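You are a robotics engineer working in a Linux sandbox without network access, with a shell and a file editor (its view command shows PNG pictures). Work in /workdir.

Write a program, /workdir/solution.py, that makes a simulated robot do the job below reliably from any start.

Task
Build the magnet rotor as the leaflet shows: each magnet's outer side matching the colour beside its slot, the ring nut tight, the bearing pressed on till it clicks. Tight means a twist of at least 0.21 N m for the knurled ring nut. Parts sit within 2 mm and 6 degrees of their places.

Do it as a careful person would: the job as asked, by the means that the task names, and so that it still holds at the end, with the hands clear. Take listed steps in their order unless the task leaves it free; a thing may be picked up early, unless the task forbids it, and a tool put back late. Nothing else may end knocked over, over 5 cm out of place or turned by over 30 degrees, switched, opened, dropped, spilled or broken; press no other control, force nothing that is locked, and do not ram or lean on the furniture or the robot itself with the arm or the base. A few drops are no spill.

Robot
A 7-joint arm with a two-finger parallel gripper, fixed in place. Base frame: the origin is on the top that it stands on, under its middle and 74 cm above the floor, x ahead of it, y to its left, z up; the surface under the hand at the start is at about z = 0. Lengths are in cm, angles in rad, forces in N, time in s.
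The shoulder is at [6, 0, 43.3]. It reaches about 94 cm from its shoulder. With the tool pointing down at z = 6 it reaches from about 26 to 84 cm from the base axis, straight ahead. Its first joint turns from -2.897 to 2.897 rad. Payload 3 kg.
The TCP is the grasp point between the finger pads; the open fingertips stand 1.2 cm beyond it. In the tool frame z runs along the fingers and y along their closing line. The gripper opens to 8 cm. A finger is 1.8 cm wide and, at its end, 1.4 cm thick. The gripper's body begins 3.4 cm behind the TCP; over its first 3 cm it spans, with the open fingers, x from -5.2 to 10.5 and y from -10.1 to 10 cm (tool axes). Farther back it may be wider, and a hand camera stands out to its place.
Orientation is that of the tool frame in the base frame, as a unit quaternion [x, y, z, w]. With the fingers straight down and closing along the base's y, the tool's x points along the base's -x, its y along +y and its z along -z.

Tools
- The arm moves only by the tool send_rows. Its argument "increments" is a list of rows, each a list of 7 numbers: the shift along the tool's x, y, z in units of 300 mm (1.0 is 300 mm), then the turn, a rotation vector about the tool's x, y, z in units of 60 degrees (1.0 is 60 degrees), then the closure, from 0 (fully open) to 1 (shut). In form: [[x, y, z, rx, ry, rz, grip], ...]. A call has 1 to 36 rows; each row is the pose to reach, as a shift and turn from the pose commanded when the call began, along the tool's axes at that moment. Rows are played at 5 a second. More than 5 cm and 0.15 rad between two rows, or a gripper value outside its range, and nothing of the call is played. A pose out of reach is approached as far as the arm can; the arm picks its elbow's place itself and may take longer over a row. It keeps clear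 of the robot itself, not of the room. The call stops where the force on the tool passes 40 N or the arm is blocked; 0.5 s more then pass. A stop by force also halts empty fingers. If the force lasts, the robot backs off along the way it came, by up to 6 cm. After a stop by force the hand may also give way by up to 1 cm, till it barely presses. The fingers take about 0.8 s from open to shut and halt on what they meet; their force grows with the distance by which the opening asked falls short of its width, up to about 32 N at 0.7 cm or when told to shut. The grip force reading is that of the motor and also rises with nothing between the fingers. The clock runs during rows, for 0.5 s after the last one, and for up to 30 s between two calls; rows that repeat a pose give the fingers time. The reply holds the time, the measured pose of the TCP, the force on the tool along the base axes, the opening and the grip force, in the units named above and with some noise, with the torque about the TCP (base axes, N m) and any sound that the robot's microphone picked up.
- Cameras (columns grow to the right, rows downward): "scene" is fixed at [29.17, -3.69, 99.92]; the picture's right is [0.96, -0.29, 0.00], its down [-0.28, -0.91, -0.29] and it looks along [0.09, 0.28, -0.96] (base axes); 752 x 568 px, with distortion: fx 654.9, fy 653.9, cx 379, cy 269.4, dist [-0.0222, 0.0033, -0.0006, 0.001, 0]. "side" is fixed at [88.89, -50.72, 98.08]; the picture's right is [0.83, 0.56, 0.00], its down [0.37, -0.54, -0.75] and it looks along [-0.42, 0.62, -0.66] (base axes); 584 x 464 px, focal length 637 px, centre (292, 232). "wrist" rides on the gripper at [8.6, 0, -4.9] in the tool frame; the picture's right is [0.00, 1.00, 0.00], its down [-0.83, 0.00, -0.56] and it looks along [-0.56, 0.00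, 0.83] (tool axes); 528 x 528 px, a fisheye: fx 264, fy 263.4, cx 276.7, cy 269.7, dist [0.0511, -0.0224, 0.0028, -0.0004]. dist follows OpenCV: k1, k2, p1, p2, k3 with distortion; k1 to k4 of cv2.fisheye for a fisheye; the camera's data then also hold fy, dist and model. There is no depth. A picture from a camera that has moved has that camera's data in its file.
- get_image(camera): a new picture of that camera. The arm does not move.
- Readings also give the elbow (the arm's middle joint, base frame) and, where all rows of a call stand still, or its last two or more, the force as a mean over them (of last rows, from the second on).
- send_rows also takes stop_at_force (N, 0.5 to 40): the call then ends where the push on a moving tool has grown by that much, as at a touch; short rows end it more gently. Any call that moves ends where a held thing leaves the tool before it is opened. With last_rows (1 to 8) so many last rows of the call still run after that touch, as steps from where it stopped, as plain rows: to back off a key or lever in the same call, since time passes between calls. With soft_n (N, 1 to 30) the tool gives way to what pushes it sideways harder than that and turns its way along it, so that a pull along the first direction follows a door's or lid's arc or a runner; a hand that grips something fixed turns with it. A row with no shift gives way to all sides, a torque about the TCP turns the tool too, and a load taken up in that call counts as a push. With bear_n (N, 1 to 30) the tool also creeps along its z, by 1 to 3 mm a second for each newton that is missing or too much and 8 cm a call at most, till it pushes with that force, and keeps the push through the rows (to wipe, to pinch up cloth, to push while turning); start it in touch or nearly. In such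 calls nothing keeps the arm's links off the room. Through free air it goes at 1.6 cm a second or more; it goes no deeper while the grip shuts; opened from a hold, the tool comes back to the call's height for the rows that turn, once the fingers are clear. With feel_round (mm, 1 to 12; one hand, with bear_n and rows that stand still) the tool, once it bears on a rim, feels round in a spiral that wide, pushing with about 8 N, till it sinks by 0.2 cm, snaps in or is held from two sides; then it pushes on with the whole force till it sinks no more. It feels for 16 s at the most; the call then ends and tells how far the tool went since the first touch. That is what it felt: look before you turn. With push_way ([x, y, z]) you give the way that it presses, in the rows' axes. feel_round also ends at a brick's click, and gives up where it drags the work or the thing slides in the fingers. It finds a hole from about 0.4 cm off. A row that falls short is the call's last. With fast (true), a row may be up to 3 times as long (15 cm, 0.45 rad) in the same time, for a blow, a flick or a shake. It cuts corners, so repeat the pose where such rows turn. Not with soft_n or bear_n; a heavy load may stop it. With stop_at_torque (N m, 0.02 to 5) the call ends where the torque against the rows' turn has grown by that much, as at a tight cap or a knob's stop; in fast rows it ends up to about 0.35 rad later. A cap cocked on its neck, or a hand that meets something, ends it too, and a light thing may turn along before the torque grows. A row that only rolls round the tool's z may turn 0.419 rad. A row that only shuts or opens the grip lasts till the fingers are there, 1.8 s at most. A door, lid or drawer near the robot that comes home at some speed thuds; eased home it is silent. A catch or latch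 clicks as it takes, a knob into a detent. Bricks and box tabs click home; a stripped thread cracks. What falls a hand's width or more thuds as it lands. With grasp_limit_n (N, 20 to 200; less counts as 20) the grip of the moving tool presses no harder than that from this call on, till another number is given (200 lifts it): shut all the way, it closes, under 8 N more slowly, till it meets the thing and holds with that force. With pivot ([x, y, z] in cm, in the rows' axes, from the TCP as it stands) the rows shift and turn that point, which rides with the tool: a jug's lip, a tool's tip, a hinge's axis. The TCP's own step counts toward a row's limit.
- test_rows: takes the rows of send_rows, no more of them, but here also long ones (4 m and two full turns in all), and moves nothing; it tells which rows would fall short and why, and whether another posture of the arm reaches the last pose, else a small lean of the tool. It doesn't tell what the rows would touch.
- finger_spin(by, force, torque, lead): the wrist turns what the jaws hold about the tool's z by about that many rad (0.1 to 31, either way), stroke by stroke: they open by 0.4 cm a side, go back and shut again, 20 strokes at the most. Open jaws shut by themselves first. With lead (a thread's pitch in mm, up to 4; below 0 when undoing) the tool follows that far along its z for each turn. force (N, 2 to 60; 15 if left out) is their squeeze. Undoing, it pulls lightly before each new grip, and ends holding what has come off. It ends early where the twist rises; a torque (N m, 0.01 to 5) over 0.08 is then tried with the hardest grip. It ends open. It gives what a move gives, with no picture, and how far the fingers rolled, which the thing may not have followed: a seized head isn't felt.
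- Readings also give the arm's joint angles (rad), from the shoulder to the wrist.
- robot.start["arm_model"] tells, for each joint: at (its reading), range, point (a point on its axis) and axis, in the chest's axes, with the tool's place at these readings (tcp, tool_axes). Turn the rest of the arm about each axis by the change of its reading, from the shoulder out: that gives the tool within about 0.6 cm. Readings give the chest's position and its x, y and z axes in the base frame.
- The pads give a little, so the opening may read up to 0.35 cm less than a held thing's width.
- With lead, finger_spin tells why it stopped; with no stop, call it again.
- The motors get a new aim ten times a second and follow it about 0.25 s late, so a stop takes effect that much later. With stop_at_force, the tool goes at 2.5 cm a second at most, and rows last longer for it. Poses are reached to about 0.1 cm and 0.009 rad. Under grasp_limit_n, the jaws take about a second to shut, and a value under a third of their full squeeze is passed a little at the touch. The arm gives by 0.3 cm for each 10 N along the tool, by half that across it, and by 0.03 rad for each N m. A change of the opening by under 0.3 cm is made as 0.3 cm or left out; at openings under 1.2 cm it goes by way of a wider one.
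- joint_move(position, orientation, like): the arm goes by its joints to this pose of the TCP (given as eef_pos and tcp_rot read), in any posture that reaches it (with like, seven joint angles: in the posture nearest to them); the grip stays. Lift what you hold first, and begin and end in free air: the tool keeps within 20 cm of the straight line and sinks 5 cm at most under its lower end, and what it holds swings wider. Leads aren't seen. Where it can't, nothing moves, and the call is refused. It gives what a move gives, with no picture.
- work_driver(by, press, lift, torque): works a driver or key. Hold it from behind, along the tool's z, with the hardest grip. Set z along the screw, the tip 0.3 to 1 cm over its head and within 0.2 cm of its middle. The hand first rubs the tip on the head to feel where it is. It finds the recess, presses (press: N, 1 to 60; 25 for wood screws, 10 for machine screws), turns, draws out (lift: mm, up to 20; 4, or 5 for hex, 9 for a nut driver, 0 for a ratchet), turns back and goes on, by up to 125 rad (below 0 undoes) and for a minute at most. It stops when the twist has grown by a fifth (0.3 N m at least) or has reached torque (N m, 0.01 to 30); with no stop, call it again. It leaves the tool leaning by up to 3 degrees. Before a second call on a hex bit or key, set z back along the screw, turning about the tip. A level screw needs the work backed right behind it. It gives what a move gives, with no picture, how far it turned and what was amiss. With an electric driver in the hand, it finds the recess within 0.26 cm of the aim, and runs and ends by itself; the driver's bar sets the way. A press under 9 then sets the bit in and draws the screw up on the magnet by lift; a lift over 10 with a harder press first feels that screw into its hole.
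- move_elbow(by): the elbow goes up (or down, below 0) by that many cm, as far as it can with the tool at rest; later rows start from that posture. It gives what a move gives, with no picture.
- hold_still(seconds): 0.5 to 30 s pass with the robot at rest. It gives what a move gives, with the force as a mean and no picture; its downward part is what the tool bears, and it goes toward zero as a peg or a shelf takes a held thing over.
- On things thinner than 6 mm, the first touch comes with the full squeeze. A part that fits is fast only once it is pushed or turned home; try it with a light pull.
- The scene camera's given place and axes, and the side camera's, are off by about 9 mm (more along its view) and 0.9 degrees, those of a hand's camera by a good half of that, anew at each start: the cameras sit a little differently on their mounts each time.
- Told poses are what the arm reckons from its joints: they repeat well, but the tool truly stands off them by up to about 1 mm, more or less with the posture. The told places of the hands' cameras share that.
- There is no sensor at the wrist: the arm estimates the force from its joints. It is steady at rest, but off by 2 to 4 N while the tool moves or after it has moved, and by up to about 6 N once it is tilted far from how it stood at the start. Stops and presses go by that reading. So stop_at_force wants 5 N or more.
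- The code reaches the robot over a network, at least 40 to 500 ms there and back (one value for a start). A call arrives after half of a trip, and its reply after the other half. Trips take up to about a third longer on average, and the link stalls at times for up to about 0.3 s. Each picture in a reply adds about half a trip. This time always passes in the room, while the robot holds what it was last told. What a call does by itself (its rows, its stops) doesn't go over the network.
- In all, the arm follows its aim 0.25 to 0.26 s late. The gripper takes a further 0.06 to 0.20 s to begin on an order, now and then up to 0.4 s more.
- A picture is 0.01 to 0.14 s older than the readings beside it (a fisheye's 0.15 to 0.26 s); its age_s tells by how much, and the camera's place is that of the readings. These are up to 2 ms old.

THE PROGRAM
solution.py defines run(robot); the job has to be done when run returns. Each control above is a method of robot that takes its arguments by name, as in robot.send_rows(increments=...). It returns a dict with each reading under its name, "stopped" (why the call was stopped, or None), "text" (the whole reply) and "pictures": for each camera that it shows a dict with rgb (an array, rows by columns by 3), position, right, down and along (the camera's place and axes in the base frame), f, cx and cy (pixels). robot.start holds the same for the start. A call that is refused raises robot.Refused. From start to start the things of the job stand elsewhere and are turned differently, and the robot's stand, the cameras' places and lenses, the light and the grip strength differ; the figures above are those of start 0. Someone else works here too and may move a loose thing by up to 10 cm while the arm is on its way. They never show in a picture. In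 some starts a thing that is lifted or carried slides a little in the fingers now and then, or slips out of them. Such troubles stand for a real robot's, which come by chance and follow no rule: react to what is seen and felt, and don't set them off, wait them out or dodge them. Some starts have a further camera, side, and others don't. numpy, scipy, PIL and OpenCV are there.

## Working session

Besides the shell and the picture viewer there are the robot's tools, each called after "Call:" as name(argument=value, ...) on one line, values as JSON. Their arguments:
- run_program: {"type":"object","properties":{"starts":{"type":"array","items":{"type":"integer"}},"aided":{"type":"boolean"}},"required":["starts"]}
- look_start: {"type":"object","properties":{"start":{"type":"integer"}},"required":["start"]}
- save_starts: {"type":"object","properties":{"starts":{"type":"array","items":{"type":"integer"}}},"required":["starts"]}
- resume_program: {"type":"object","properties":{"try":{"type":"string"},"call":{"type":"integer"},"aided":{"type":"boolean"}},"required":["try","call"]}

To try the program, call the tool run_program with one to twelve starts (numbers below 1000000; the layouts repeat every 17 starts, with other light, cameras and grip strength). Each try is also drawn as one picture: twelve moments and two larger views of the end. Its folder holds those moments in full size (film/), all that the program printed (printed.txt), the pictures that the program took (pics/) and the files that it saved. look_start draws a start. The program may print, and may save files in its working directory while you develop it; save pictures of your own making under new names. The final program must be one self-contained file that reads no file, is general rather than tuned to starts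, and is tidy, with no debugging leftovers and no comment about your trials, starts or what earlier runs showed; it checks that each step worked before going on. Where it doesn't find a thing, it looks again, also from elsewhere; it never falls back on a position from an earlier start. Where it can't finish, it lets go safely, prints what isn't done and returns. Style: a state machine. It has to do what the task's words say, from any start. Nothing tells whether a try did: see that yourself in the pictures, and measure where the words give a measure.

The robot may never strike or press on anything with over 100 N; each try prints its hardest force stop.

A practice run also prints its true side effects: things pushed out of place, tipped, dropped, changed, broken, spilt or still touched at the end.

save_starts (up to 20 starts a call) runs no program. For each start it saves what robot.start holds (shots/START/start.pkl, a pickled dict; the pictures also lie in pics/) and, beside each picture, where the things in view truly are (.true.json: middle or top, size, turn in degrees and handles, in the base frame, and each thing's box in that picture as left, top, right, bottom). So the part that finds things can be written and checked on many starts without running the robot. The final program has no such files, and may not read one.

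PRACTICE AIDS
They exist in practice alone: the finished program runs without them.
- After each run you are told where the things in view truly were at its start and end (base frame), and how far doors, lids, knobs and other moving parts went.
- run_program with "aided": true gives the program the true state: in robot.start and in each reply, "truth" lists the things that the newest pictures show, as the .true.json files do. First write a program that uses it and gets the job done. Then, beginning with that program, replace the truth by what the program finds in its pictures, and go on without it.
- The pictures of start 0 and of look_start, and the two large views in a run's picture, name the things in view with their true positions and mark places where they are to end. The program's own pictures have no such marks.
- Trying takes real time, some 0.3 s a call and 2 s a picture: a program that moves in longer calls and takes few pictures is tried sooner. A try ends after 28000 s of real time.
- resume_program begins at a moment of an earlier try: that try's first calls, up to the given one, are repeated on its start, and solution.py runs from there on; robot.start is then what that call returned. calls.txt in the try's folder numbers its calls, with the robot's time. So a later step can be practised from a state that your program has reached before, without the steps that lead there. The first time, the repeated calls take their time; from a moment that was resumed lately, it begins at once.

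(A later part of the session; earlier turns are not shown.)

```bash
cd /workdir; cat src/d_view.py src/e_find.py
```

```text
# ---------------------------------------------------------------- pictures

def sample(image, pixels):
    where = pixels.reshape(len(pixels), -1, 2).astype(np.float32)
    return cv2.remap(image, where, None, cv2.INTER_LINEAR).reshape(*pixels.shape[:-1], 3)


def grid(middle, half, step):
    """A level square of points; the rows run along x."""
    offsets = step * np.arange(-round(half / step), round(half / step) + 1)
    x, y = np.meshgrid(offsets, offsets)
    return middle + np.stack([x, y, 0 * x], axis=-1)


class View:
    """A picture and the camera that took it; hand is the gripper, where the camera rides on it."""

    def __init__(self, picture, hand=None, mount=None):
        axes = Rotation.from_matrix(np.array([picture["right"], picture["down"], picture["along"]]).T)
        self.told = Pose(np.array(picture["position"], float), axes.as_matrix())
        self.camera = self.told if mount is None else self.told * mount
        self.focal = np.array([picture["f"], picture.get("fy", picture["f"])], float)
        self.centre = np.array([picture["cx"], picture["cy"]], float)
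        self.lens = np.r_[picture.get("dist", []), np.zeros(5)]
        self.fisheye = picture.get("model") == "fisheye"
        self.image = cv2.GaussianBlur(np.asarray(picture["rgb"], np.float32), (0, 0), 0.7)
        self.hand = hand

    def project(self, points):
        seen = (points - self.camera.p) @ self.camera.R
        across, depth, k = seen[..., :2], seen[..., 2:], self.lens
        if self.fisheye:
            radius = np.linalg.norm(across, axis=-1, keepdims=True) + 1e-9
            angle = np.arctan2(radius, depth)
            flat = across / radius * angle * np.polyval([k[3], k[2], k[1], k[0], 1], angle ** 2)
        else:
            flat = across / np.maximum(depth, 1.0)
            square = np.minimum((flat ** 2).sum(axis=-1, keepdims=True), 2.0)
            flat = flat * np.polyval([k[4], k[1], k[0], 1], square)
        return flat * self.focal + self.centre

    @cached_property
    def tints(self):
        """For each pixel: how much lighter, warmer and greener it is than the bare table round it."""
        tints = np.log(self.image + 4) @ np.float32([[1 / 3, 1, -0.5], [1 / 3, 0, 1], [1 / 3, -1, -0.5]])
        ground = grid(self.camera.at_height(0).p, 1.2 * self.camera.p[2], self.camera.p[2] / 25).reshape(-1, 3)
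        ground = ground[self.shows(ground, [PLATFORM]) & (np.linalg.norm(ground, axis=1) < 90)]
        seen = sample(tints, self.project(ground))
        alike = (np.abs(seen[:, None] - seen[::3]) < [0.3, 0.08, 0.06]).all(axis=2)
        table = np.median(seen[alike[:, (alike.sum(axis=0) * (seen[::3, 0] < 5.0)).argmax()]], axis=0)
        small, local = cv2.resize(tints, None, fx=0.25, fy=0.25, interpolation=cv2.INTER_AREA) - table, 0
        for leeway in ([0.55, 0.08, 0.06], [0.3, 0.05, 0.05]):
            bare = (np.abs(small - local) < leeway).all(axis=2, keepdims=True).astype(np.float32)
            local = cv2.GaussianBlur(small * bare, (0, 0), 7) / (cv2.GaussianBlur(bare, (0, 0), 7)[..., None] + 0.01)
        return tints - table - cv2.resize(local, tints.shape[1::-1])

    def has_colour(self, points, colour):
        return colour.holds(sample(self.tints, self.project(points)))

    def shows(self, points, things=()):
        """Tells for each point whether it is in the picture, and behind neither the hand nor the things."""
        pixels, size = self.project(points), np.array(self.image.shape[1::-1])
        shown = ((pixels > 4) & (pixels < size - 5)).all(axis=-1)
        if self.fisheye:
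            shown &= np.linalg.norm((pixels - self.centre) / self.focal, axis=-1) < 1.0
        for thing in [*things, self.hand] if self.hand else things:
            shown &= ~thing.blocks(self.camera.p, points)
        return shown


class Outline:
    """The edges of a thing that a view should show, and where the picture has them."""

    def __init__(self, view, thing, others=()):
        edges = thing.edges(view.camera.p)
        self.view, self.edges = view, edges[view.shows(thing.pose.apply(edges[:, 0]), [thing, *others])]
        placed = shifted(self.edges, thing.pose)
        along = view.project(placed[:, 0] + 0.01 * placed[:, 1]) - view.project(placed[:, 0])
        self.normals = along[:, ::-1] * [1, -1] / (np.linalg.norm(along, axis=1, keepdims=True) + 1e-9)
        self.pixels = self.weights = None

    def drawn(self, pose):
        return self.view.project(pose.apply(self.edges[:, 0]))

    def sharpness(self, pixels):
        """From 0 to 1: how much the colour changes across the edges at these pixels."""
        ahead, behind = (np.sqrt(sample(self.view.image, pixels + side * self.normals) + 4) for side in (0.9, -0.9))
        change = np.linalg.norm(ahead - behind, axis=-1)
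        return change / (change + 1.0)

    def snap(self, pose, reach):
        """Looks for the true edges within so many pixels of where this pose puts them."""
        ladder = np.arange(-reach - 0.25, reach + 0.26, 0.25)
        pixels = self.drawn(pose) + ladder[:, None, None] * self.normals
        sharp = self.sharpness(pixels)
        peaks = (sharp[1:-1] >= sharp[:-2]) & (sharp[1:-1] >= sharp[2:])
        liked = sharp[1:-1] * peaks * (1 - 0.4 * (ladder[1:-1, None] / reach) ** 2)
        best, each = liked.argmax(axis=0), np.arange(len(self.edges))
        self.pixels = pixels[best + 1, each]
        self.weights = np.clip((liked[best, each] - 0.15) / 0.4, 0, 1)

    def misfit(self, pose):
        return ((self.drawn(pose) - self.pixels) * self.normals).sum(axis=1)

    def agreement(self, pose):
        """For each edge point, from 0 to 1: how well the picture bears it out."""
        return self.weights * (np.abs(self.misfit(pose)) < 1.0)


def likeness(thing, views, others=(), poses=None):
    """The share of a thing's own colours that the views show, at its pose or at each of several near it."""
    placings = [thing.pose] if poses is None else poses
    hits, count = np.zeros(len(placings)), 1e-9
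    for view in views:
        for colour, points in thing.kind.patches:
            shown = points[view.shows(thing.pose.apply(points), [thing, *others])]
            if colour.wanted and len(shown):
                hits += view.has_colour(np.array([pose.apply(shown) for pose in placings]), colour).sum(axis=1)
                count += len(shown)
    return float(hits[0] / count) if poses is None else hits / count


def displaced(pose, twist):
    return pose.turned(twist[3:]).moved(twist[:3])


def freedom(x=0.0, y=0.0, z=0.0, yaw=0.0):
    """The ways in which an upright thing may be off, each as a shift and turn of the likely size."""
    twists = np.diag([x, y, z, 0, 0, yaw])
    return twists[twists.any(axis=1)]


def fit(thing, views, twists, others=()):
    """Moves a thing along the twists until its edges lie on the pictures'; also gives how well they do."""
    def place(amounts):
        return displaced(thing.pose, amounts @ twists)

    def outlines_at(amounts):
        outlines = (Outline(view, thing.at(place(amounts)), others) for view in views)
        return [outline for outline in outlines if len(outline.edges) > 10]

    def best_of(trials):
        poses = [place(trial) for trial in trials]
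        score = sum(outline.sharpness(np.array([outline.drawn(pose) for pose in poses])).sum(axis=1)
                    for outline in outlines)
        score *= 1 + likeness(thing, views, others, poses)
        return trials[np.argmax(score * (1 - 0.01 * (trials ** 2).sum(axis=1)))]

    def misfits(amounts):
        pose = place(amounts)
        return np.concatenate([outline.weights * outline.misfit(pose) for outline in outlines] + [0.3 * amounts])

    amounts, unit = np.zeros(len(twists)), np.eye(len(twists))
    outlines, ladder = outlines_at(amounts), np.linspace(-2, 2, 21)
    if not outlines:
        return thing, 0.0
    amounts = best_of(np.array([a * unit[0] + b * unit[1] for a in ladder for b in ladder]))
    for direction in unit[::-1]:
        amounts = best_of(amounts + np.outer(ladder, direction))
    for reach in (3.0, 2.0, 1.5):
        outlines = outlines_at(amounts) or outlines
        for outline in outlines:
            outline.snap(place(amounts), reach)
        amounts = least_squares(misfits, amounts, loss="cauchy", f_scale=0.5).x
    agreement = np.concatenate([outline.agreement(place(amounts)) for outline in outlines])
    return thing.at(place(amounts)), float(agreement.mean())


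def fit_mount(fixture, sightings, others=()):
    """How the camera truly sits on the hand, from views paired with where each puts the fixture.

    Gives the correction of the camera's pose, the fixture, and how well the pictures bear them out.
    """
    def unpack(values):
        mount = displaced(upright([0, 0, 0]), values[:6] * [0.5, 0.5, 0.5, 0.01, 0.01, 0.01])
        for view, _ in sightings:
            view.camera = view.told * mount
        return mount, displaced(fixture.pose, values[6:] @ freedom(x=2, y=2, yaw=0.1))

    def misfits(values):
        pose = unpack(values)[1]
        return np.concatenate([outline.weights * outline.misfit(pose) for outline in outlines] + [0.3 * values])

    values = np.zeros(9)
    for loss, reach in (("soft_l1", 2.5), ("cauchy", 2.5), ("cauchy", 1.5)):
        outlines = [Outline(view, seen, others) for view, seen in sightings]
        for outline, (_, seen) in zip(outlines, sightings):
            outline.snap(seen.pose, reach)
        values = least_squares(misfits, values, loss=loss, f_scale=0.5).x
        mount, pose = unpack(values)
        sightings = [(view, fixture.at(pose)) for view, _ in sightings]
    return mount, fixture.at(pose), float(np.concatenate([outline.agreement(pose) for outline in outlines]).mean())


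# ---------------------------------------------------------------- finding things

def colour_layer(views, colour, points, hiding):
    """How much of the colour the views show at a grid of points, and where any of them sees the grid."""
    total, weights = np.zeros(points.shape[:2], np.float32), np.zeros(points.shape[:2], np.float32)
    for view in views:
        coarse = points[1::3, 1::3]
        nearness = (view.camera.p[2] / np.linalg.norm(coarse - view.camera.p, axis=-1) ** 3) * 1e3
        weight = np.float32(nearness * view.shows(coarse, hiding))
        weight = cv2.resize(cv2.erode(weight, None), total.shape, interpolation=cv2.INTER_NEAREST)
        total += weight * view.has_colour(points, colour)
        weights += weight
    return total / (weights + 1e-9), np.float32(weights > 0)


def candidates(kind, views, middle, half, hiding=(), count=3):
    """The places within a square on the table that have a thing's colours, each with a score from 0 to 1."""
    reach = max(np.linalg.norm(points[:, :2], axis=1).max() for _, points in kind.patches)
    step = 0.2 if reach < 4 else 0.3 if reach < 15 else 0.7
    margin = int(reach / step) + 1
    places = grid(middle * [1, 1, 0], half + margin * step, step)
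    layers = [colour_layer(views, colour, places + points[0, 2] * UP, hiding) for colour, points in kind.patches]
    bins, inner = step * (np.arange(-margin, margin + 2) - 0.5), np.s_[margin:-margin, margin:-margin]
    best = best_yaw = 0
    for yaw in np.linspace(0, kind.period, int(kind.period * reach / (2 * step)) + 1, endpoint=False):
        score = 1
        for (_, points), (layer, seen) in zip(kind.patches, layers):
            x, y, _ = upright([0, 0, 0], yaw).apply(points).T
            kernel = np.float32(np.histogram2d(y, x, bins=[bins, bins])[0] / len(points))
            score = score * (cv2.filter2D(layer, -1, kernel) / np.maximum(cv2.filter2D(seen, -1, kernel), 0.6))[inner]
        best, best_yaw = np.maximum(best, score), np.where(score > best, yaw, best_yaw)
    best = cv2.GaussianBlur(best, (3, 3), 0.5)
    peaks = np.argwhere((best == ndimage.maximum_filter(best, int(3 / step))) & (best > 0.08))
    peaks = sorted(map(tuple, peaks), key=lambda peak: -best[peak])[:count]
    return [(float(best[peak]), Thing(kind, upright(places[inner][peak], best_yaw[peak]))) for peak in peaks]


def sightings(kind, views, middle, half, hiding=()):
    """Things of this kind that both colours and edges speak for, the likeliest first, each with a score."""
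    found = []
    for score, thing in candidates(kind, views, middle, half, hiding):
        spread, yaw, z = 0.25, 0.06 * (kind.period > 0), 0.4 * (isinstance(kind, Part) and len(views) > 1)
        if kind is LEAFLET_FOOT:
            thing, spread, yaw = Thing(LEAFLET, thing.pose * LEAFLET_LEAN), 0.6, 0.03
        nearest = sorted(views, key=lambda view: (not view.shows(thing.pose.apply([[0, 0, 1]]))[0],
                                                  np.linalg.norm(view.camera.p - thing.pose.p)))[:4]
        thing, quality = fit(thing, nearest, freedom(spread, spread, z, yaw), hiding)
        found.append((score * quality, thing))
    return sorted(found, key=lambda sighting: -sighting[0])
```

```bash
cd /workdir; cat dev/d1.py dev/vis.py
```

```text
import pickle
class Collect:
    def __init__(s, robot):
        s.robot=robot; s.arm=Arm(robot); s.T={}; s.shots=[]; s.note(robot.start); s.bench={}
    def note(s,r):
        for t in r.get('truth',[]): s.T[(t['name'],tuple(np.round(t['centre'][:2])) if 'magnet' in t['name'] else 0)]=t
    def look(s,tag):
        time.sleep(0.3); r=s.robot.get_image(camera='wrist'); s.note(r)
        s.shots.append(dict(tag=tag,pic=r['pictures']['wrist'],tool=tuple(s.arm.pose),gap=s.arm.gap,truth=r.get('truth'),joints=s.arm.joints))
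    def obstacles(s,*without): return surface_of([PLATFORM]+[t for k,t in s.bench.items() if k not in without])
    def look_at(s,place,height,swivel=0.0,aside=0.0,tag=''):
        a=s.arm; sh=a.kinematics.shoulder*[1,1,0]; out=bearing_of(place-sh); yaw=out+np.pi+swivel
        pose=tool_pose(sh+np.clip(flat_distance(place,sh),30,66)*heading(out)+aside*heading(yaw)+height*UP,yaw); O=s.obstacles()
        if a.room(along([pose,pose.at_height(max(height,LOW))]),8,O)<(2.5 if height>12 else 1.5): print(tag,'no room'); return
        r=a.route([pose],8,O)
        if not r: print(tag,'no route'); return
        a.travel(r,O,8.0)
        if not a.is_at(pose): a.move(pose,rest=1)
        s.look(tag)
    def grip(s,key,yaws):
        a=s.arm; t=s.bench[key]; O=s.obstacles(key,*(['rack'] if t.kind is MAGNET else [])); gap=min(8,t.kind.width+1.4); opts=[]; hover=4.5 if t.kind is not MAGNET else 4.0
        for lean in (0,0.2,-0.2,0.35,-0.35,0.5,-0.5):
            for yaw in yaws:
                p=tool_pose(t.pose.p+max(t.kind.grip,FINGERTIP*np.cos(lean)+0.9*abs(np.sin(lean))+0.15)*UP,yaw,lean)
                if p.apply([11.2,0,-4.7])[2]<1: continue
                room=a.room([p,p.raised(2),p.raised(hover),p.raised(8)],gap,O)
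                if room>0.15: opts.append((1.5*max(0,1-room/1.8)**2+1.2*abs(lean)+0.05*abs(wrap(yaw-np.pi-bearing_of(t.pose.p-a.kinematics.shoulder))),room,lean,p))
        best=None
        for c,room,lean,p in sorted(opts,key=lambda o:o[0]):
            if best and c>best[0]: break
            r=a.route([p.raised(hover),p],gap,O)
            if r and (not best or c+r.cost<best[0]): best=(c+r.cost,r,room,lean)
        if not best: print(key,'no grip',len(opts)); return
        print(key,f'cost {best[0]:.2f} room {best[2]:.1f} lean {best[3]} yaw {np.degrees(best[1].way[1].yaw):.0f} t {a.reply["time"]}',best[1].joints.round(1))
        a.travel(best[1],s.obstacles(),gap); s.look(key+' gate'); a.move(best[1].way[1],rest=1); s.look(key+' hover')
def run(robot):
    s=Collect(robot); a=s.arm
    try:
        mags=sorted([t for t in s.T.values() if 'magnet' in t['name']],key=lambda t:np.hypot(*t['centre'][:2]))
        c=np.array(mags[0]['centre']); P=upright([c[0],c[1],0],bearing_of(np.array(mags[-1]['centre'])-c))
        F=P.apply([-15,3,0]); out=heading(bearing_of(F-a.kinematics.shoulder))
        s.look_at(F-18*out,HIGH,0,tag='high near')
        for sw in (-1.4,0,1.4): s.look_at(F,HIGH,sw,tag='high')
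        s.look_at(F+18*out,HIGH,0,tag='high far')
        s.bench={'fixture':Thing(FIXTURE,P*upright([-15,3,0])),'rack':Thing(RACK,P*upright([8,0,0])),'stand':Thing(STAND,P*upright([-30,12,0]))}
        K={'shaft':SHAFT,'core':CORE,'plate':PLATE,'nut':NUT,'bearing':BEARING}
        for i,t in enumerate(mags): s.bench[f'magnet{i}']=Thing(MAGNET,upright([*t['centre'][:2],0.4],np.radians(t['yaw'])))
        for t in s.T.values():
            n=t['name'].split()[-1]; p=upright([*t['centre'][:2],t['foot_top_z'][0]],np.radians(t['yaw']))
            if n=='leaflet': s.bench[n]=Thing(LEAFLET,p*upright([0,-9.65,0])*LEAFLET_LEAN)
            if n in K: s.bench[n]=Thing(K[n],p)
        print(sorted(s.bench)) if len(s.bench)!=15 else 0
        a.travel_height=LOW
        for sw,aside in ((2.1,4),(0.7,-6),(-0.7,4),(-2.1,-6)): s.look_at(F,LOW,sw,aside,tag='low')
        for sw in (-0.8,0.8): s.look_at(F,8,sw,0,tag='lowest')
        Y=np.arange(24)*TAU/24
        for key in ('shaft','core','magnet0','magnet5','plate','nut','bearing'):
            s.grip(key,Y if 'magnet' not in key else [P.yaw,P.yaw+np.pi])
        a.leave()
    except Trouble as e: print('TROUBLE',e)
    finally: pickle.dump(dict(shots=s.shots,truth=list(s.T.values()),start=robot.start['pictures']),open('shots.pkl','wb'))
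    print('time',a.reply['time'])
import sys,pickle,json,glob,time
def build(*names):
    exec(''.join(open(f'/workdir/src/{n}').read() for n in names),globals())
def nominal_tool(pic):
    cam=View(pic).told
    Rn=np.array([[0,1,0],[-0.8268,0,-0.5625],[-0.5625,0,0.8268]]).T
    return cam*Pose(np.array([8.6,0,-4.9]),Rotation.from_matrix(Rn).as_matrix()).inverse()
def draw(view,things,half=70,sc=3,gain=1.4,others=(),centre=None):
    c=view.project(things[0].pose.apply([0,0,things[0].kind.height/2]) if centre is None else centre)
    x0,y0=c-half; n=int(2*half*sc)
    g=np.arange(n)/sc; X,Y=np.meshgrid(g+x0,g+y0)
    im=np.clip(cv2.remap(view.image,X.astype(np.float32),Y.astype(np.float32),cv2.INTER_CUBIC)*gain,0,255).astype(np.uint8)
    for t in things:
        o=Outline(view,t,[u for u in [*things,*others] if u is not t])
        if not len(o.edges): continue
        o.snap(t.pose,1.5); ag=o.agreement(t.pose)
        for p,a in zip(o.drawn(t.pose),ag):
            cv2.circle(im,tuple(((p-[x0,y0])*sc*16).astype(int)),12,(0,255,0) if a>0.3 else (255,0,255),-1,cv2.LINE_AA,4)
    return im
def sheet(ims,cols=4,size=390,out='/workdir/pics/a.png'):
    ims=[cv2.resize(i,(size,size),interpolation=cv2.INTER_AREA) if size else i for i in ims]
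    while len(ims)%cols: ims.append(ims[0]*0)
    cv2.imwrite(out,np.vstack([np.hstack(ims[i:i+cols]) for i in range(0,len(ims),cols)])[:,:,::-1])
def shots(run):
    D=pickle.load(open(glob.glob(f'/workdir/runs/{run}/shots.pkl')[0],'rb'))
    for s in D['shots']:
        s['view']=View(s['pic'],hand(Pose(*s['tool']),s['gap'],[]))
    D['by']=lambda tag:[s['view'] for s in D['shots'] if s['tag'].startswith(tag)]
    return D
def wire(view,things,sc=1.0,gain=1.5):
    im=np.clip(cv2.resize(view.image,None,fx=sc,fy=sc,interpolation=cv2.INTER_CUBIC)*gain,0,255).astype(np.uint8)
    for t in things:
        o=Outline(view,t)
        for p in o.drawn(t.pose)[::2]: cv2.circle(im,tuple((((p+.5)*sc-.5)*16).astype(int)),8,(0,255,0),-1,cv2.LINE_AA,4)
    return im
def true_things(D):
    o={}
    mags=sorted([t for t in D['truth'] if 'magnet' in t['name']],key=lambda t:np.hypot(*t['centre'][:2]))
    c=np.array(mags[0]['centre']); P=upright([c[0],c[1],0],bearing_of(np.array(mags[-1]['centre'])-c))
    o={'fixture':Thing(FIXTURE,P*upright([-15,3,0])),'rack':Thing(RACK,P*upright([8,0,0])),'stand':Thing(STAND,P*upright([-30,12,0]))}
    K={'shaft':SHAFT,'core':CORE,'plate':PLATE,'nut':NUT,'bearing':BEARING}
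    for i,t in enumerate(mags): o[f'magnet{i}']=Thing(MAGNET,upright([*t['centre'][:2],0.4],np.radians(t['yaw'])))
    for t in D['truth']:
        n=t['name'].split()[-1]; p=upright([*t['centre'][:2],t['foot_top_z'][0]],np.radians(t['yaw']))
        if n=='leaflet': o[n]=Thing(LEAFLET,p*upright([0,-9.65,0])*LEAFLET_LEAN)
        if n in K: o[n]=Thing(K[n],p)
    return o
def calib(D,views,F):
    S=[]
    for v in views:
        v.camera=v.told
        c=candidates(FIXTURE,[v],F.pose.p,3)
        if c:
            t,q=fit(c[0][1].at(upright(c[0][1].pose.p,F.pose.yaw)),[v],freedom(0.25,0.25,yaw=0.03))
            if q>0.3: S.append((v,t))
    m,f,q=fit_mount(F,S)
    for s in D['shots']: s['view'].camera=s['view'].told*m
    return m,f,q,len(S)
VISION=('a_head.py','b_shapes.py','b_things.py','d_view.py','e_find.py')
```

View /workdir/start0/pics/000_scene.png

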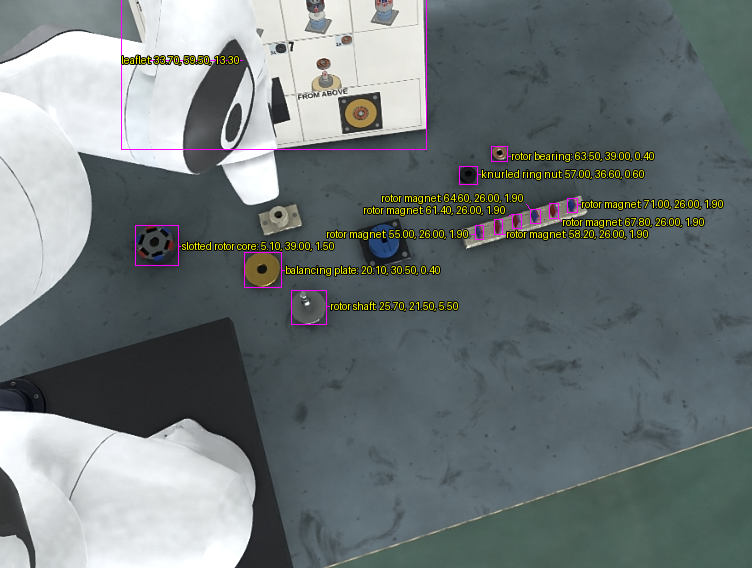

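```bash
cd /workdir; ls pics runs/011_start10 runs/011_start10/pics runs/010_start10 | head -150; cat dev/e7.py dev/e8.py | head -120; cat shots/0/*.true.json 2>/dev/null | head -5; ls shots/0 shots/0/pics
```

```text
pics:
a.png
b.png
m_scene0.png
m_scene1.png
m_side0.png
m_side1.png
m_wrist0.png
m_wrist1.png

runs/010_start10:
be1.pkl
be2.pkl
be3.pkl
calls.txt
film
film.png
nu1.pkl
nu2.pkl
nu30.pkl
nu31.pkl
nu4.pkl
pics
pl1.pkl
pl2.pkl
printed.txt
solution.py

runs/011_start10:
be1.pkl
be2.pkl
calls.txt
film
film.png
nu1.pkl
nu2.pkl
nu30.pkl
nu31.pkl
nu32.pkl
nu4.pkl
pics
pl1.pkl
pl2.pkl
printed.txt
solution.py

runs/011_start10/pics:
192_wrist.json
192_wrist.png
202_wrist.json
202_wrist.png
207_wrist.json
207_wrist.png
218_wrist.json
218_wrist.png
220_wrist.json
220_wrist.png
223_wrist.json
223_wrist.png
226_wrist.json
226_wrist.png
229_wrist.json
229_wrist.png
231_wrist.json
231_wrist.png
234_wrist.json
234_wrist.png
245_wrist.json
245_wrist.png
248_wrist.json
248_wrist.png
250_wrist.json
250_wrist.png
252_wrist.json
252_wrist.png
254_wrist.json
254_wrist.png
257_wrist.json
257_wrist.png
259_wrist.json
259_wrist.png
261_wrist.json
261_wrist.png
263_wrist.json
263_wrist.png
def run(robot):
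    a = Arm(robot); F=np.array([52.29,-4.23,0]); rad=np.radians; O=platform_points()
    def to(p,hover,gap=None):
        r=a.route([p.raised(hover),p],4,O); a.travel(r,O,gap); print('  route',np.round(r.joints,2),round(r.cost,2),np.round(r.way[0].p,1),'->',np.round(a.joints,2))
    a.move(a.aim.at_height(22),gap=8)
    C=np.array([27.8,6.1,0]); g=tool_pose(C+3.3*UP,rad(20+90)); to(g,5); a.place_exactly(g); a.set_gap(0); short(a,'grip')
    g=tool_pose(F+8.5*UP,rad(-135)); to(g,7.5)
    for z in (12,10,9,8.3):
        s=a.touch(g.at_height(z),8); short(a,f'down{z}')
        if s: break
    truth(a,'core','shaft',tag='co3')
    a.set_gap(7.2); short(a,'open'); a.move(g.at_height(14)); truth(a,'core','shaft',tag='co5')
    M0=np.array([60.81,-16.97,0]); u=heading(rad(-45))
    for i,(m,slot,off) in enumerate([(0,-45,(0,0)),(1,135,(0,0)),(2,15,(0.07,0)),(3,75,(0,0.07)),(4,-105,(-0.12,0)),(5,-165,(0,-0.12))]):
        g=tool_pose(M0+3.2*m*u+3.6*UP,rad(135)); to(g,4,2.8); a.place_exactly(g); a.set_gap(0)
        S=F+(2.05+off[0])*heading(rad(slot))+off[1]*heading(rad(slot+90)); g=tool_pose(S+9.6*UP,rad(slot))
        to(g,3.5); a.place_exactly(g.at_height(11.7)); print('err',np.round(g.R.T@(a.pose.p-S),2)); truth(a,'magnet','core',tag=f'm{i}c')
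        for z in (11.1,10.6,9.6):
            s=a.touch(g.at_height(z),8); short(a,f'down{z}')
            if s: break
        if s:
            a.send([a.aim]*5,bear_n=6,feel_round=2); short(a,'feel')
            s=a.touch(a.aim.at_height(9.6),8); short(a,'down')
        a.set_gap(2.4); short(a,'open'); a.move(a.aim.at_height(13)); truth(a,'magnet','core',tag=f'm{i}e')
def run(robot):
    a = Arm(robot); F=np.array([52.29,-4.23,0]); rad=np.radians; O=platform_points()
    def to(p,hover,gap=None):
        r=a.route([p.raised(hover),p],4,O); a.travel(r,O,gap)
    a.move(a.aim.at_height(22),gap=8)
    C=np.array([37,13.4,0]); g=tool_pose(C+1.35*UP,rad(200)); to(g,5); a.place_exactly(g); a.set_gap(0); short(a,'grip')
    g=tool_pose(F+9.4*UP,rad(180)); to(g,5); truth(a,'plate',tag='pl1')
    s=a.touch(g.at_height(9.2),8); short(a,'down'); a.set_gap(7.2); a.move(g.at_height(15)); truth(a,'plate','core',tag='pl2')
    C=np.array([65.2,-4,0]); g=tool_pose(C+1.45*UP,rad(0)); to(g,5,4.5); a.place_exactly(g); a.set_gap(0); short(a,'grip')
    g=tool_pose(F+10.5*UP,rad(180)); to(g,4); truth(a,'nut',tag='nu1')
    s=a.touch(g.at_height(10.2),6); short(a,'down'); truth(a,'nut',tag='nu2')
    for k in range(4):
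        a.take(robot.finger_spin(by=25,force=15,torque=0.3,lead=1.0)); short(a,'spin'); truth(a,'nut','core','plate','shaft',tag=f'nu3{k}')
        if a.reply['fingers rolled']<10: print(a.reply['text'].split('chest axes')[1]); break
    a.take(robot.finger_spin(by=3,force=15,torque=0.3,lead=1.0)); short(a,'spin'); truth(a,'nut','core','plate','shaft')
    a.aim=a.pose; a.gap_asked=a.gap; a.set_gap(4.5); a.move(a.aim.at_height(15)); truth(a,'nut',tag='nu4')
    C=np.array([74,-4.1,0]); g=tool_pose(C+1.35*UP,rad(220)); to(g,5,4.5); a.place_exactly(g); a.set_gap(0); short(a,'grip')
    g=tool_pose(F+11.9*UP,rad(180)); to(g,3); a.place_exactly(g.at_height(13.9)); truth(a,'bearing',tag='be1')
    s=a.touch(g.at_height(11.0),5); short(a,'down')
    for f in (5,8,11,14,18,22,26,30):
        a.send([a.aim]*8,bear_n=f); short(a,f'bear{f}'); truth(a,'bearing',tag='be2')
        if 'click' in a.reply['text']: print(a.reply['text'].split('chest axes')[1])
    a.set_gap(4.5); a.move(a.aim.at_height(15)); truth(a,'bearing',tag='be3')
    print(a.sounds)
shots/0:
pics
start.pkl

shots/0/pics:
000_scene.json
000_scene.png
000_scene.true.json
000_side.json
000_side.png
000_side.true.json
000_wrist.json
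000_wrist.png
000_wrist.true.json
```

```bash
cd /workdir; cat runs/011_start10/printed.txt | cut -c1-260 | head -70; ls runs/002_start0/pics runs/003_start10/pics runs/004_start0/pics | head -80
```

```text
grip t244.6 [37.02, 13.43, 1.32] yaw-160.0 F [0.42, 1.15, 1.74] Tz 0.04 gap 5.62 31.3  
      plate [52.3, -4.2, 13.6] y111 t1
down t257.6 [52.3, -4.24, 9.97] yaw-179.7 F [0.7, 1.2, -2.7] Tz 0.01 gap 5.62 31.7 stopped in row 20: the force on the tool changed by as much  
      plate [52.3, -4.2, 8.6] y111 t0; core [52.3, -4.3, 6.7] y134 t0
grip t272.6 [65.22, -4.02, 1.43] yaw0.1 F [-0.62, 0.47, 0.34] Tz 0.12 gap 2.7 32.1  
      nut [52.4, -4.2, 13.6] y-68 t0
down t285.0 [52.22, -4.22, 11.05] yaw179.9 F [-0.6, 1.0, -1.2] Tz 0.13 gap 2.7 32.2 stopped in row 16: the force on the tool changed by as much  
      nut [52.3, -4.2, 10.2] y-68 t0
spin t349.5 [52.29, -4.22, 10.77] yaw29.0 F [-0.07, 1.45, -0.42] Tz 0.02 gap 4.21 0.0  {'fingers rolled': 18.326, 'strokes': 7}
      shaft [52.3, -4.3, 6.7] y-48 t0; plate [52.3, -4.2, 8.6] y108 t0; core [52.3, -4.3, 6.7] y131 t0; nut [52.3, -4.3, 9.9] y-39 t0
spin t410.8 [52.23, -4.32, 10.69] yaw28.2 F [0.12, 1.24, 0.49] Tz 0.12 gap 4.21 0.1  {'fingers rolled': 15.708, 'strokes': 6}
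      shaft [52.3, -4.3, 6.7] y-49 t0; plate [52.3, -4.3, 8.6] y107 t0; core [52.3, -4.3, 6.7] y130 t0; nut [52.3, -4.3, 9.7] y140 t0
spin t446.5 [52.18, -4.29, 10.7] yaw145.9 F [0.11, 0.95, -0.45] Tz 0.01 gap 4.18 0.0 the twist at the wrist rose to the torque asked for {'fingers rolled': 4.224, 'strokes': 4}
      shaft [52.3, -4.3, 6.7] y-46 t0; plate [52.3, -4.2, 8.6] y110 t0; core [52.3, -4.3, 6.7] y133 t0; nut [52.3, -4.3, 9.6] y-72 t0
: [[1.0, 0.0, 0.0], [0.0, 1.0, 0.0], [0.0, 0.0, 1.0]]
fingers rolled: 4.224
strokes: 4
stopped: the twist at the wrist rose to the torque asked for
spin t465.3 [52.2, -4.29, 10.8] yaw94.1 F [-0.82, 1.02, -0.96] Tz 0.06 gap 4.18 0.2  {'fingers rolled': 3.002, 'strokes': 3}
      shaft [52.3, -4.3, 6.7] y-48 t0; plate [52.3, -4.2, 8.6] y107 t0; core [52.3, -4.3, 6.7] y130 t0; nut [52.3, -4.3, 9.6] y-74 t0
      nut [52.3, -4.3, 9.6] y-74 t0
grip t477.5 [74.01, -4.1, 1.34] yaw-140.1 F [-1.58, 0.87, -0.83] Tz 0.03 gap 2.48 31.9  
      bearing [52.2, -4.2, 12.9] y-130 t0
down t486.7 [52.32, -4.27, 12.09] yaw-179.9 F [0.1, 0.2, -0.4] Tz 0.03 gap 2.48 32.1 stopped in row 9: the force on the tool changed by as much a 
bear5 t488.9 [52.34, -4.26, 12.08] yaw-179.8 F [-0.43, 0.19, 4.87] Tz 0.06 gap 2.48 31.8  
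      bearing [52.3, -4.3, 11.1] y-130 t0
bear8 t491.3 [52.35, -4.26, 12.07] yaw-179.9 F [-0.49, -0.03, 7.67] Tz 0.06 gap 2.48 32.1  
      bearing [52.3, -4.3, 11.1] y-130 t0
bear11 t493.6 [52.37, -4.27, 12.07] yaw-179.9 F [-1.52, -0.02, 10.53] Tz 0.05 gap 2.48 31.8  
      bearing [52.3, -4.3, 11.1] y-130 t0
bear14 t496.0 [52.39, -4.28, 12.07] yaw-179.9 F [-2.66, 0.09, 13.41] Tz 0.04 gap 2.48 31.8  
      bearing [52.4, -4.3, 11.1] y-130 t0
bear18 t498.4 [52.46, -4.26, 12.06] yaw-179.9 F [-3.83, 0.18, 17.6] Tz 0.06 gap 2.48 31.9  
      bearing [52.4, -4.3, 11.1] y-130 t0
bear22 t500.7 [52.45, -4.28, 11.97] yaw-179.8 F [-5.03, 0.75, 21.25] Tz 0.05 gap 2.48 31.7  {'heard': 'snap'}
      bearing [52.4, -4.3, 11.0] y-130 t1
bear26 t503.1 [52.54, -4.26, 11.94] yaw-179.8 F [-6.47, 1.09, 25.16] Tz 0.09 gap 2.48 31.8  
      bearing [52.5, -4.3, 11.0] y-130 t1
bear30 t505.5 [52.58, -4.23, 11.93] yaw-179.8 F [-6.25, 0.91, 29.24] Tz 0.1 gap 2.48 32.4  
      bearing [52.5, -4.2, 11.0] y-130 t1
Traceback (most recent call last):
  File "solution.py", line 417, in run
    a.set_gap(4.5); a.move(a.aim.at_height(15)); truth(a,'bearing',tag='be3')
                    ~~~~~~^^^^^^^^^^^^^^^^^^^^^
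  File "solution.py", line 299, in move
    raise Trouble("the arm can't reach its aim")
<run_path>.Trouble: the arm can't reach its aim
runs/002_start0/pics:
000_scene.json
000_scene.png
000_side.json
000_side.png
000_wrist.json
000_wrist.png
003_wrist.json
003_wrist.png
007_wrist.json
007_wrist.png
012_wrist.json
012_wrist.png
017_wrist.json
017_wrist.png
021_wrist.json
021_wrist.png
026_wrist.json
026_wrist.png
031_wrist.json
031_wrist.png
036_wrist.json
036_wrist.png
041_wrist.json
041_wrist.png
046_wrist.json
046_wrist.png

runs/003_start10/pics:
000_scene.json
000_scene.png
000_side.json
000_side.png
000_wrist.json
000_wrist.png
004_wrist.json
004_wrist.png
008_wrist.json
008_wrist.png
012_wrist.json
012_wrist.png
017_wrist.json
017_wrist.png
022_wrist.json
022_wrist.png
027_wrist.json
027_wrist.png
032_wrist.json
032_wrist.png
037_wrist.json
037_wrist.png
042_wrist.json
042_wrist.png
047_wrist.json
047_wrist.png
052_wrist.json
052_wrist.png
056_wrist.json
056_wrist.png
061_wrist.json
061_wrist.png
066_wrist.json
066_wrist.png
071_wrist.json
071_wrist.png
076_wrist.json
076_wrist.png
081_wrist.json
081_wrist.png
085_wrist.json
085_wrist.png
090_wrist.json
090_wrist.png
094_wrist.json
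094_wrist.png
099_wrist.json
099_wrist.png
102_wrist.json
102_wrist.png
107_wrist.json
```

```bash
cd /workdir; cat runs/009_start10/printed.txt | cut -c1-220 | head -90; cat dev/e5.py dev/e6.py | head -70
```

```text
grip t244.6 [36.99, 13.42, 1.36] yaw-160.1 F [0.41, 0.61, 1.66] Tz 0.06 gap 5.62 32.8  
      plate [52.3, -4.2, 13.5] y111 t0
down t257.9 [52.26, -4.27, 9.5] yaw-179.8 F [-1.0, 0.9, 0.9] Tz -0.03 gap 5.62 32.0 stopped in row 21: the force on the tool changed by as much  
      plate [52.3, -4.2, 8.6] y111 t0; core [52.3, -4.3, 6.7] y134 t0
grip t272.8 [65.18, -4.01, 1.47] yaw-0.1 F [0.08, 1.33, -1.36] Tz -0.02 gap 2.7 32.4  
      nut [52.3, -4.2, 13.7] y-68 t0
down t285.1 [52.28, -4.26, 11.05] yaw179.8 F [0.4, 0.6, -4.7] Tz 0.03 gap 2.7 32.2 stopped in row 16: the force on the tool changed by as much  
      nut [52.3, -4.3, 10.2] y-68 t0
spin t326.8 [52.28, -4.29, 10.85] yaw32.0 F [-0.26, 0.93, -0.68] Tz 0.0 gap 4.21 0.1  {'fingers rolled': 12.008, 'strokes': 5}
      shaft [52.3, -4.2, 6.7] y-49 t0; plate [52.3, -4.3, 8.6] y108 t0; core [52.3, -4.2, 6.7] y130 t0; nut [52.3, -4.2, 10.0] y-36 t0
spin t377.8 [52.28, -4.18, 10.73] yaw63.9 F [-0.39, 0.33, -0.47] Tz 0.03 gap 4.21 0.0  {'fingers rolled': 12.008, 'strokes': 5}
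      shaft [52.3, -4.3, 6.7] y-49 t0; plate [52.3, -4.3, 8.6] y108 t0; core [52.3, -4.3, 6.7] y130 t0; nut [52.3, -4.3, 9.8] y-4 t0
spin t428.1 [52.26, -4.27, 10.63] yaw96.2 F [-1.1, -0.15, -0.75] Tz 0.06 gap 4.21 0.1  {'fingers rolled': 12.008, 'strokes': 5}
      shaft [52.3, -4.3, 6.7] y-49 t0; plate [52.3, -4.3, 8.6] y108 t0; core [52.3, -4.3, 6.7] y130 t0; nut [52.3, -4.3, 9.7] y28 t0
time: 428.1
eef_pos: [52.26, -4.27, 10.63]
tcp_rot: [0.668, 0.744, 0.009, -0.004]
ft_force: [-1.1, -0.2, -0.7]
mean force: [-1.1, -0.15, -0.75]
torque: [0.07, -0.14, 0.06]
finger_gap: 4.21
grasp_force: 0.1
joint angles: [0.223, 0.51, -0.223, 2.433, 0.56, 0.239, 0.944]
elbow: [28.31, 3.2, 67.0]
chest position: [-0.02, 0.0, 43.3]
chest axes: [[1.0, 0.0, 0.0], [0.0, 1.0, 0.0], [0.0, 0.0, 1.0]]
fingers rolled: 12.008
strokes: 5
      nut [52.3, -4.3, 9.7] y28 t0
Traceback (most recent call last):
  File "solution.py", line 411, in run
    C=np.array([74,-4.1,0]); g=tool_pose(C+1.35*UP,rad(135)); to(g,5,4.5); a.place_exactly(g); a.set_gap(0); short(a,'grip')
                                                                           ~~~~~~~~~~~~~~~^^^
  File "solution.py", line 303, in place_exactly
    self.move(goal, step, rest=1)
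    ~~~~~~~~~^^^^^^^^^^^^^^^^^^^^
  File "solution.py", line 296, in move
    raise Trouble(f"the arm was stopped: {self.reply['stopped']}")
<run_path>.Trouble: the arm was stopped: stopped in row 2: the force on the tool passed its limit at 40 N (the readings are from after the stop); the commanded pose is now the measured one
def run(robot):
    a = Arm(robot); F=np.array([52.29,-4.23]); rad=np.radians
    rng=np.random.default_rng(0)
    pc=np.r_[F,14.]; Rc=down(0.3); a.jm(pc,Rc); log=[]
    def cmd(p,R,hold=1,n=1,tag=''):
        nonlocal pc,Rc
        d=Rc.T@(p-pc); rv=Rot.from_matrix(Rc.T@R).as_rotvec()
        rows=[[float(x) for x in list(d*k/n/30)+list(rv*k/n/rad(60))+[0]] for k in range(1,n+1)]; rows+=[rows[-1]]*hold
        a.last=robot.send_rows(increments=rows); pc,Rc=p.copy(),R.copy()
        print(tag,np.round(d,2),'err',np.round(a.p-pc,2),np.round(Rot.from_matrix(a.R@Rc.T).as_rotvec()*1000).astype(int), a.last['joint angles'])
    p0=pc.copy();R0=Rc.copy()
    for k in range(3):
        cmd(p0+[0,0,3],R0,tag='up'); cmd(p0,R0,tag='dn'); cmd(p0,R0,hold=5,tag='wait')
    for k in range(4): cmd(pc+[0.04,0,0],R0,tag='x+')
    for k in range(5): cmd(pc+[-0.04,0,0],R0,tag='x-')
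    for k in range(4): cmd(pc+[0,0.04,0],R0,tag='y+')
    for k in range(5): cmd(pc+[0,-0.04,0],R0,tag='y-')
    for k in range(6): cmd(pc+[0,0,-0.4],R0,tag='z-')
    for k in range(3): cmd(pc+[0,0,-1],R0,n=5,tag='z- slow')
def run(robot):
    a = Arm1(robot); F=np.array([52.29,-4.23]); rad=np.radians; a.grip=1.0
    a.go([42,3,22],down(rad(80))); a.short('out'); print(a.last['joint angles'])
    a.jm([*F,20],down(rad(45))); print(a.last['joint angles']); a.go(np.r_[F,16],down(rad(45))); a.truth('core',tag='co2')
    for z in (14.5,13,12,11,10,9,8.3):
        a.go([*F,z],step=0.3,stop_at_force=8); a.short(f'down{z}')
        if a.last['stopped']: break
    a.truth('core','shaft',tag='co3')
    a.go(grip=0.1,hold=3); a.short('open'); a.truth('core','shaft',tag='co4')
    a.go([*F,16],grip=0.6); a.truth('core','shaft',tag='co5')
    # red slot at core yaw -45; magnets: yaw -45 has red towards +bench x
    M0=np.array([60.81,-16.97]); u=np.array([1,-1])/np.sqrt(2)
    for i,(m,slot) in enumerate([(0,135),(1,-165),(2,75)]):
        M=M0+3.2*m*u
        a.jm([*M,17],down(rad(-45))); a.go([*M,6],grip=0.65); a.go([*M,3.6],step=1,hold=1); a.truth('magnet',tag=f'm{i}a')
        a.go(grip=1.0,hold=4); a.short('grip')
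        a.go([*M,5],step=0.3); a.short('pull'); a.go([*M,17]); a.short('lift'); a.truth('magnet',tag=f'm{i}b')
        S=F+2.05*np.array([np.cos(rad(slot)),np.sin(rad(slot))])
        a.jm([*S,17],down(rad(slot+180))); a.go([*S,12.0],hold=1); a.short('above'); a.truth('magnet','core',tag=f'm{i}c')
        for z in (11.3,10.8,10.2,9.6):
            a.go([*S,z],step=0.2,stop_at_force=8,hold=2); a.short(f'down{z}')
            if a.last['stopped']: break
        a.truth('magnet','core',tag=f'm{i}d')
        a.go(grip=0.7,hold=3); a.short('open'); a.truth('magnet','core',tag=f'm{i}e')
        a.go([*S,17])
```

```bash
cd /workdir; cat > /tmp/m.py <<'E'
import cv2,numpy as np,glob
fs=sorted(glob.glob('runs/002_start0/pics/*wrist.png'))[1:]
ims=[cv2.resize(cv2.imread(f),(330,330)) for f in fs]
while len(ims)%4: ims.append(ims[0]*0)
cv2.imwrite('pics/a.png',np.vstack([np.hstack(ims[i:i+4]) for i in range(0,len(ims),4)]))
E
python /tmp/m.py; cat runs/005_start10/printed.txt | cut -c1-200 | head -60; cat dev/e3.py | head -50
```

```text
over t2.0 [48.23, -19.59, 22.01] yaw-19.8 F [-0.1, 1.1, -0.5] T [-0.14, -0.04, -0.04] gap 7.99 0.0  
[-0.225, 0.159, -0.201, 2.519, 0.07, 0.466, -0.14]
   fine 2 [ 0.01  0.02 -0.11] [0.006 0.001 0.001]
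      rotor shaft [48.2, -19.6, 5.5] yaw -115.0 tilt 0
grip t10.0 [48.21, -19.6, 10.58] yaw-20.0 F [0.32, 0.06, -0.43] T [0.0, -0.09, 0.08] gap 0.94 20.8  
      rotor shaft [48.2, -19.6, 5.5] yaw -115.0 tilt 0
grip t11.4 [48.21, -19.6, 10.58] yaw-20.0 F [0.01, 0.14, -0.83] T [-0.02, -0.09, 0.06] gap 0.94 31.7  
lift t12.6 [48.18, -19.61, 20.01] yaw-20.0 F [0.1, -1.0, -4.0] T [0.11, 0.04, 0.08] gap 0.94 32.2  
      rotor shaft [48.2, -19.6, 14.9] yaw -115.0 tilt 0
moved t14.0 [52.28, -4.16, 20.02] yaw-19.9 F [-0.6, -0.5, -3.9] T [0.05, -0.03, 0.08] gap 0.94 31.7  
      rotor shaft [52.2, -4.2, 14.9] yaw -115.0 tilt 0
   fine 2 [0.01 0.01 0.03] [0.005 0.003 0.007]
above t18.4 [52.3, -4.22, 14.23] yaw-20.4 F [0.9, 1.4, -2.6] T [-0.22, -0.04, -0.03] gap 0.94 31.6  
      rotor shaft [52.3, -4.2, 9.2] yaw -116.0 tilt 0
touch t20.3 [52.34, -4.24, 13.61] yaw-20.4 F [0.3, 1.5, -1.8] T [-0.1, 0.05, 0.02] gap 0.94 31.9 stopped in row 6: the force on the tool changed by as much as was asked; the commanded pose now lies on
      rotor shaft [52.3, -4.2, 8.5] yaw -116.0 tilt 1
turn0 t22.8 [52.34, -4.23, 13.6] yaw0.0 F [0.6, -0.3, 2.7] T [0.03, 0.11, 0.07] gap 0.94 32.3  
      rotor shaft [52.3, -4.2, 8.5] yaw -96.0 tilt 1
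turn1 t25.4 [52.32, -4.22, 13.6] yaw20.5 F [0.2, 1.8, 3.6] T [-0.11, 0.09, 0.05] gap 0.94 32.0  
      rotor shaft [52.2, -4.3, 8.5] yaw -76.0 tilt 1
turn2 t27.9 [52.32, -4.19, 13.44] yaw39.9 F [-0.3, 1.0, 2.6] T [-0.04, 0.02, 0.1] gap 0.94 31.6  
      rotor shaft [52.3, -4.3, 8.4] yaw -57.0 tilt 1
turn3 t30.5 [52.3, -4.22, 13.06] yaw59.7 F [-0.7, 1.8, 2.8] T [-0.2, 0.03, -0.02] gap 0.94 32.2  
      rotor shaft [52.3, -4.3, 8.0] yaw -42.0 tilt 0
turn4 t33.1 [52.31, -4.23, 13.01] yaw79.8 F [1.2, -0.2, 3.3] T [0.04, 0.11, -0.11] gap 0.94 32.1  
      rotor shaft [52.3, -4.3, 7.9] yaw -42.0 tilt 0
turn5 t35.7 [52.29, -4.29, 12.91] yaw100.1 F [-0.1, 0.5, -2.0] T [0.01, -0.09, 0.09] gap 0.94 32.2  
      rotor shaft [52.3, -4.4, 7.8] yaw -42.0 tilt 1
bear t38.6 [52.29, -4.18, 11.8] yaw100.0 F [-0.72, 0.74, 0.75] T [-0.11, 0.08, 0.1] gap 0.94 32.0  
      rotor shaft [52.4, -4.3, 6.7] yaw -43.0 tilt 1
open t40.8 [52.27, -4.18, 11.81] yaw100.0 F [0.38, 1.43, -0.99] T [-0.08, -0.02, 0.03] gap 3.24 0.0  
      rotor shaft [52.3, -4.2, 6.7] yaw -43.0 tilt 0
over t46.5 [27.76, 6.14, 20.0] yaw110.0 F [1.1, 0.8, -0.4] T [-0.01, 0.07, -0.04] gap 7.96 0.0  
[1.59, 0.422, -1.585, 2.861, -2.128, -0.506, 0.276]
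   fine 2 [ 0.01 -0.04 -0.01] [-0.003 -0.     0.001]
      slotted rotor core [27.8, 6.1, 1.5] yaw 20.0 tilt 0
grip t55.6 [27.8, 6.06, 3.19] yaw110.0 F [0.3, 0.57, -0.1] T [-0.08, 0.13, 0.09] gap 5.76 32.0  
      slotted rotor core [27.9, 6.1, 1.5] yaw 20.0 tilt 0
lift t58.9 [27.91, 6.13, 19.96] yaw110.0 F [-0.5, 2.2, -4.9] T [-0.31, -0.03, -0.01] gap 5.76 31.6  
      slotted rotor core [27.9, 6.2, 18.3] yaw 20.0 tilt 0
Traceback (most recent call last):
  File "solution.py", line 80, in run
    a.jm([*F,20],down(rad(45))); a.fine(np.r_[F,16],down(rad(45))); a.truth('core',tag='co2')
    ~~~~^^^^^^^^^^^^^^^^^^^^^^^
  File "solution.py", line 49, in jm
    s.last=s.r.joint_move(position=[float(v) for v in p],orientation=[float(v) for v in Rot.from_matrix(R).as_quat()],like=[float(az),0.4,0,2.3,0,0.4,float(-rel)])
           ~~~~~~~~~~~~~~^^^^^^^^^^^^^^^^^^^^^^^^^^^^^^^^^^^^^^^^^^^^^^^^^^^^^^^^^^^^^^^^^^^^^^^^^^^^^^^^^^^^^^^^^^^^^^^^^^^^^^^^^^^^^^^^^^^^^^^^^^^^^^^^^^^^^^^^^^
Refused: it found no way there; nothing moved
def run(robot):
    a = Arm(robot)
    c = robot.start['pictures']['side']
    P = np.array(c['position']) + 50*np.array(c['along']) + 10*np.array(c['down'])
    z=np.array(c['down']); r=np.array(c['right']); al=np.array(c['along'])
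    a.go([40,20,45])
    for k,x in enumerate([r,-r,-al,al]):
        R=np.array([x,np.cross(z,x),z]).T
        q=Rot.from_matrix(R).as_quat()
        try:
            a.last=robot.joint_move(position=[float(v) for v in P],orientation=[float(v) for v in q]); a.say(k)
            a.go(P,R,hold=2,grip=0.0 if k!=3 else 0.7)
            o=a.snap(f'h{k}','side'); pickle.dump(a.last,open(f'p{k}.pkl','wb'))
        except robot.Refused as e: print(k,e)
    print(robot.test_rows(increments=[[0,0,0,0,0,0,0],[0,0,2,0,0,0,0]]))
    print(a.last)
```

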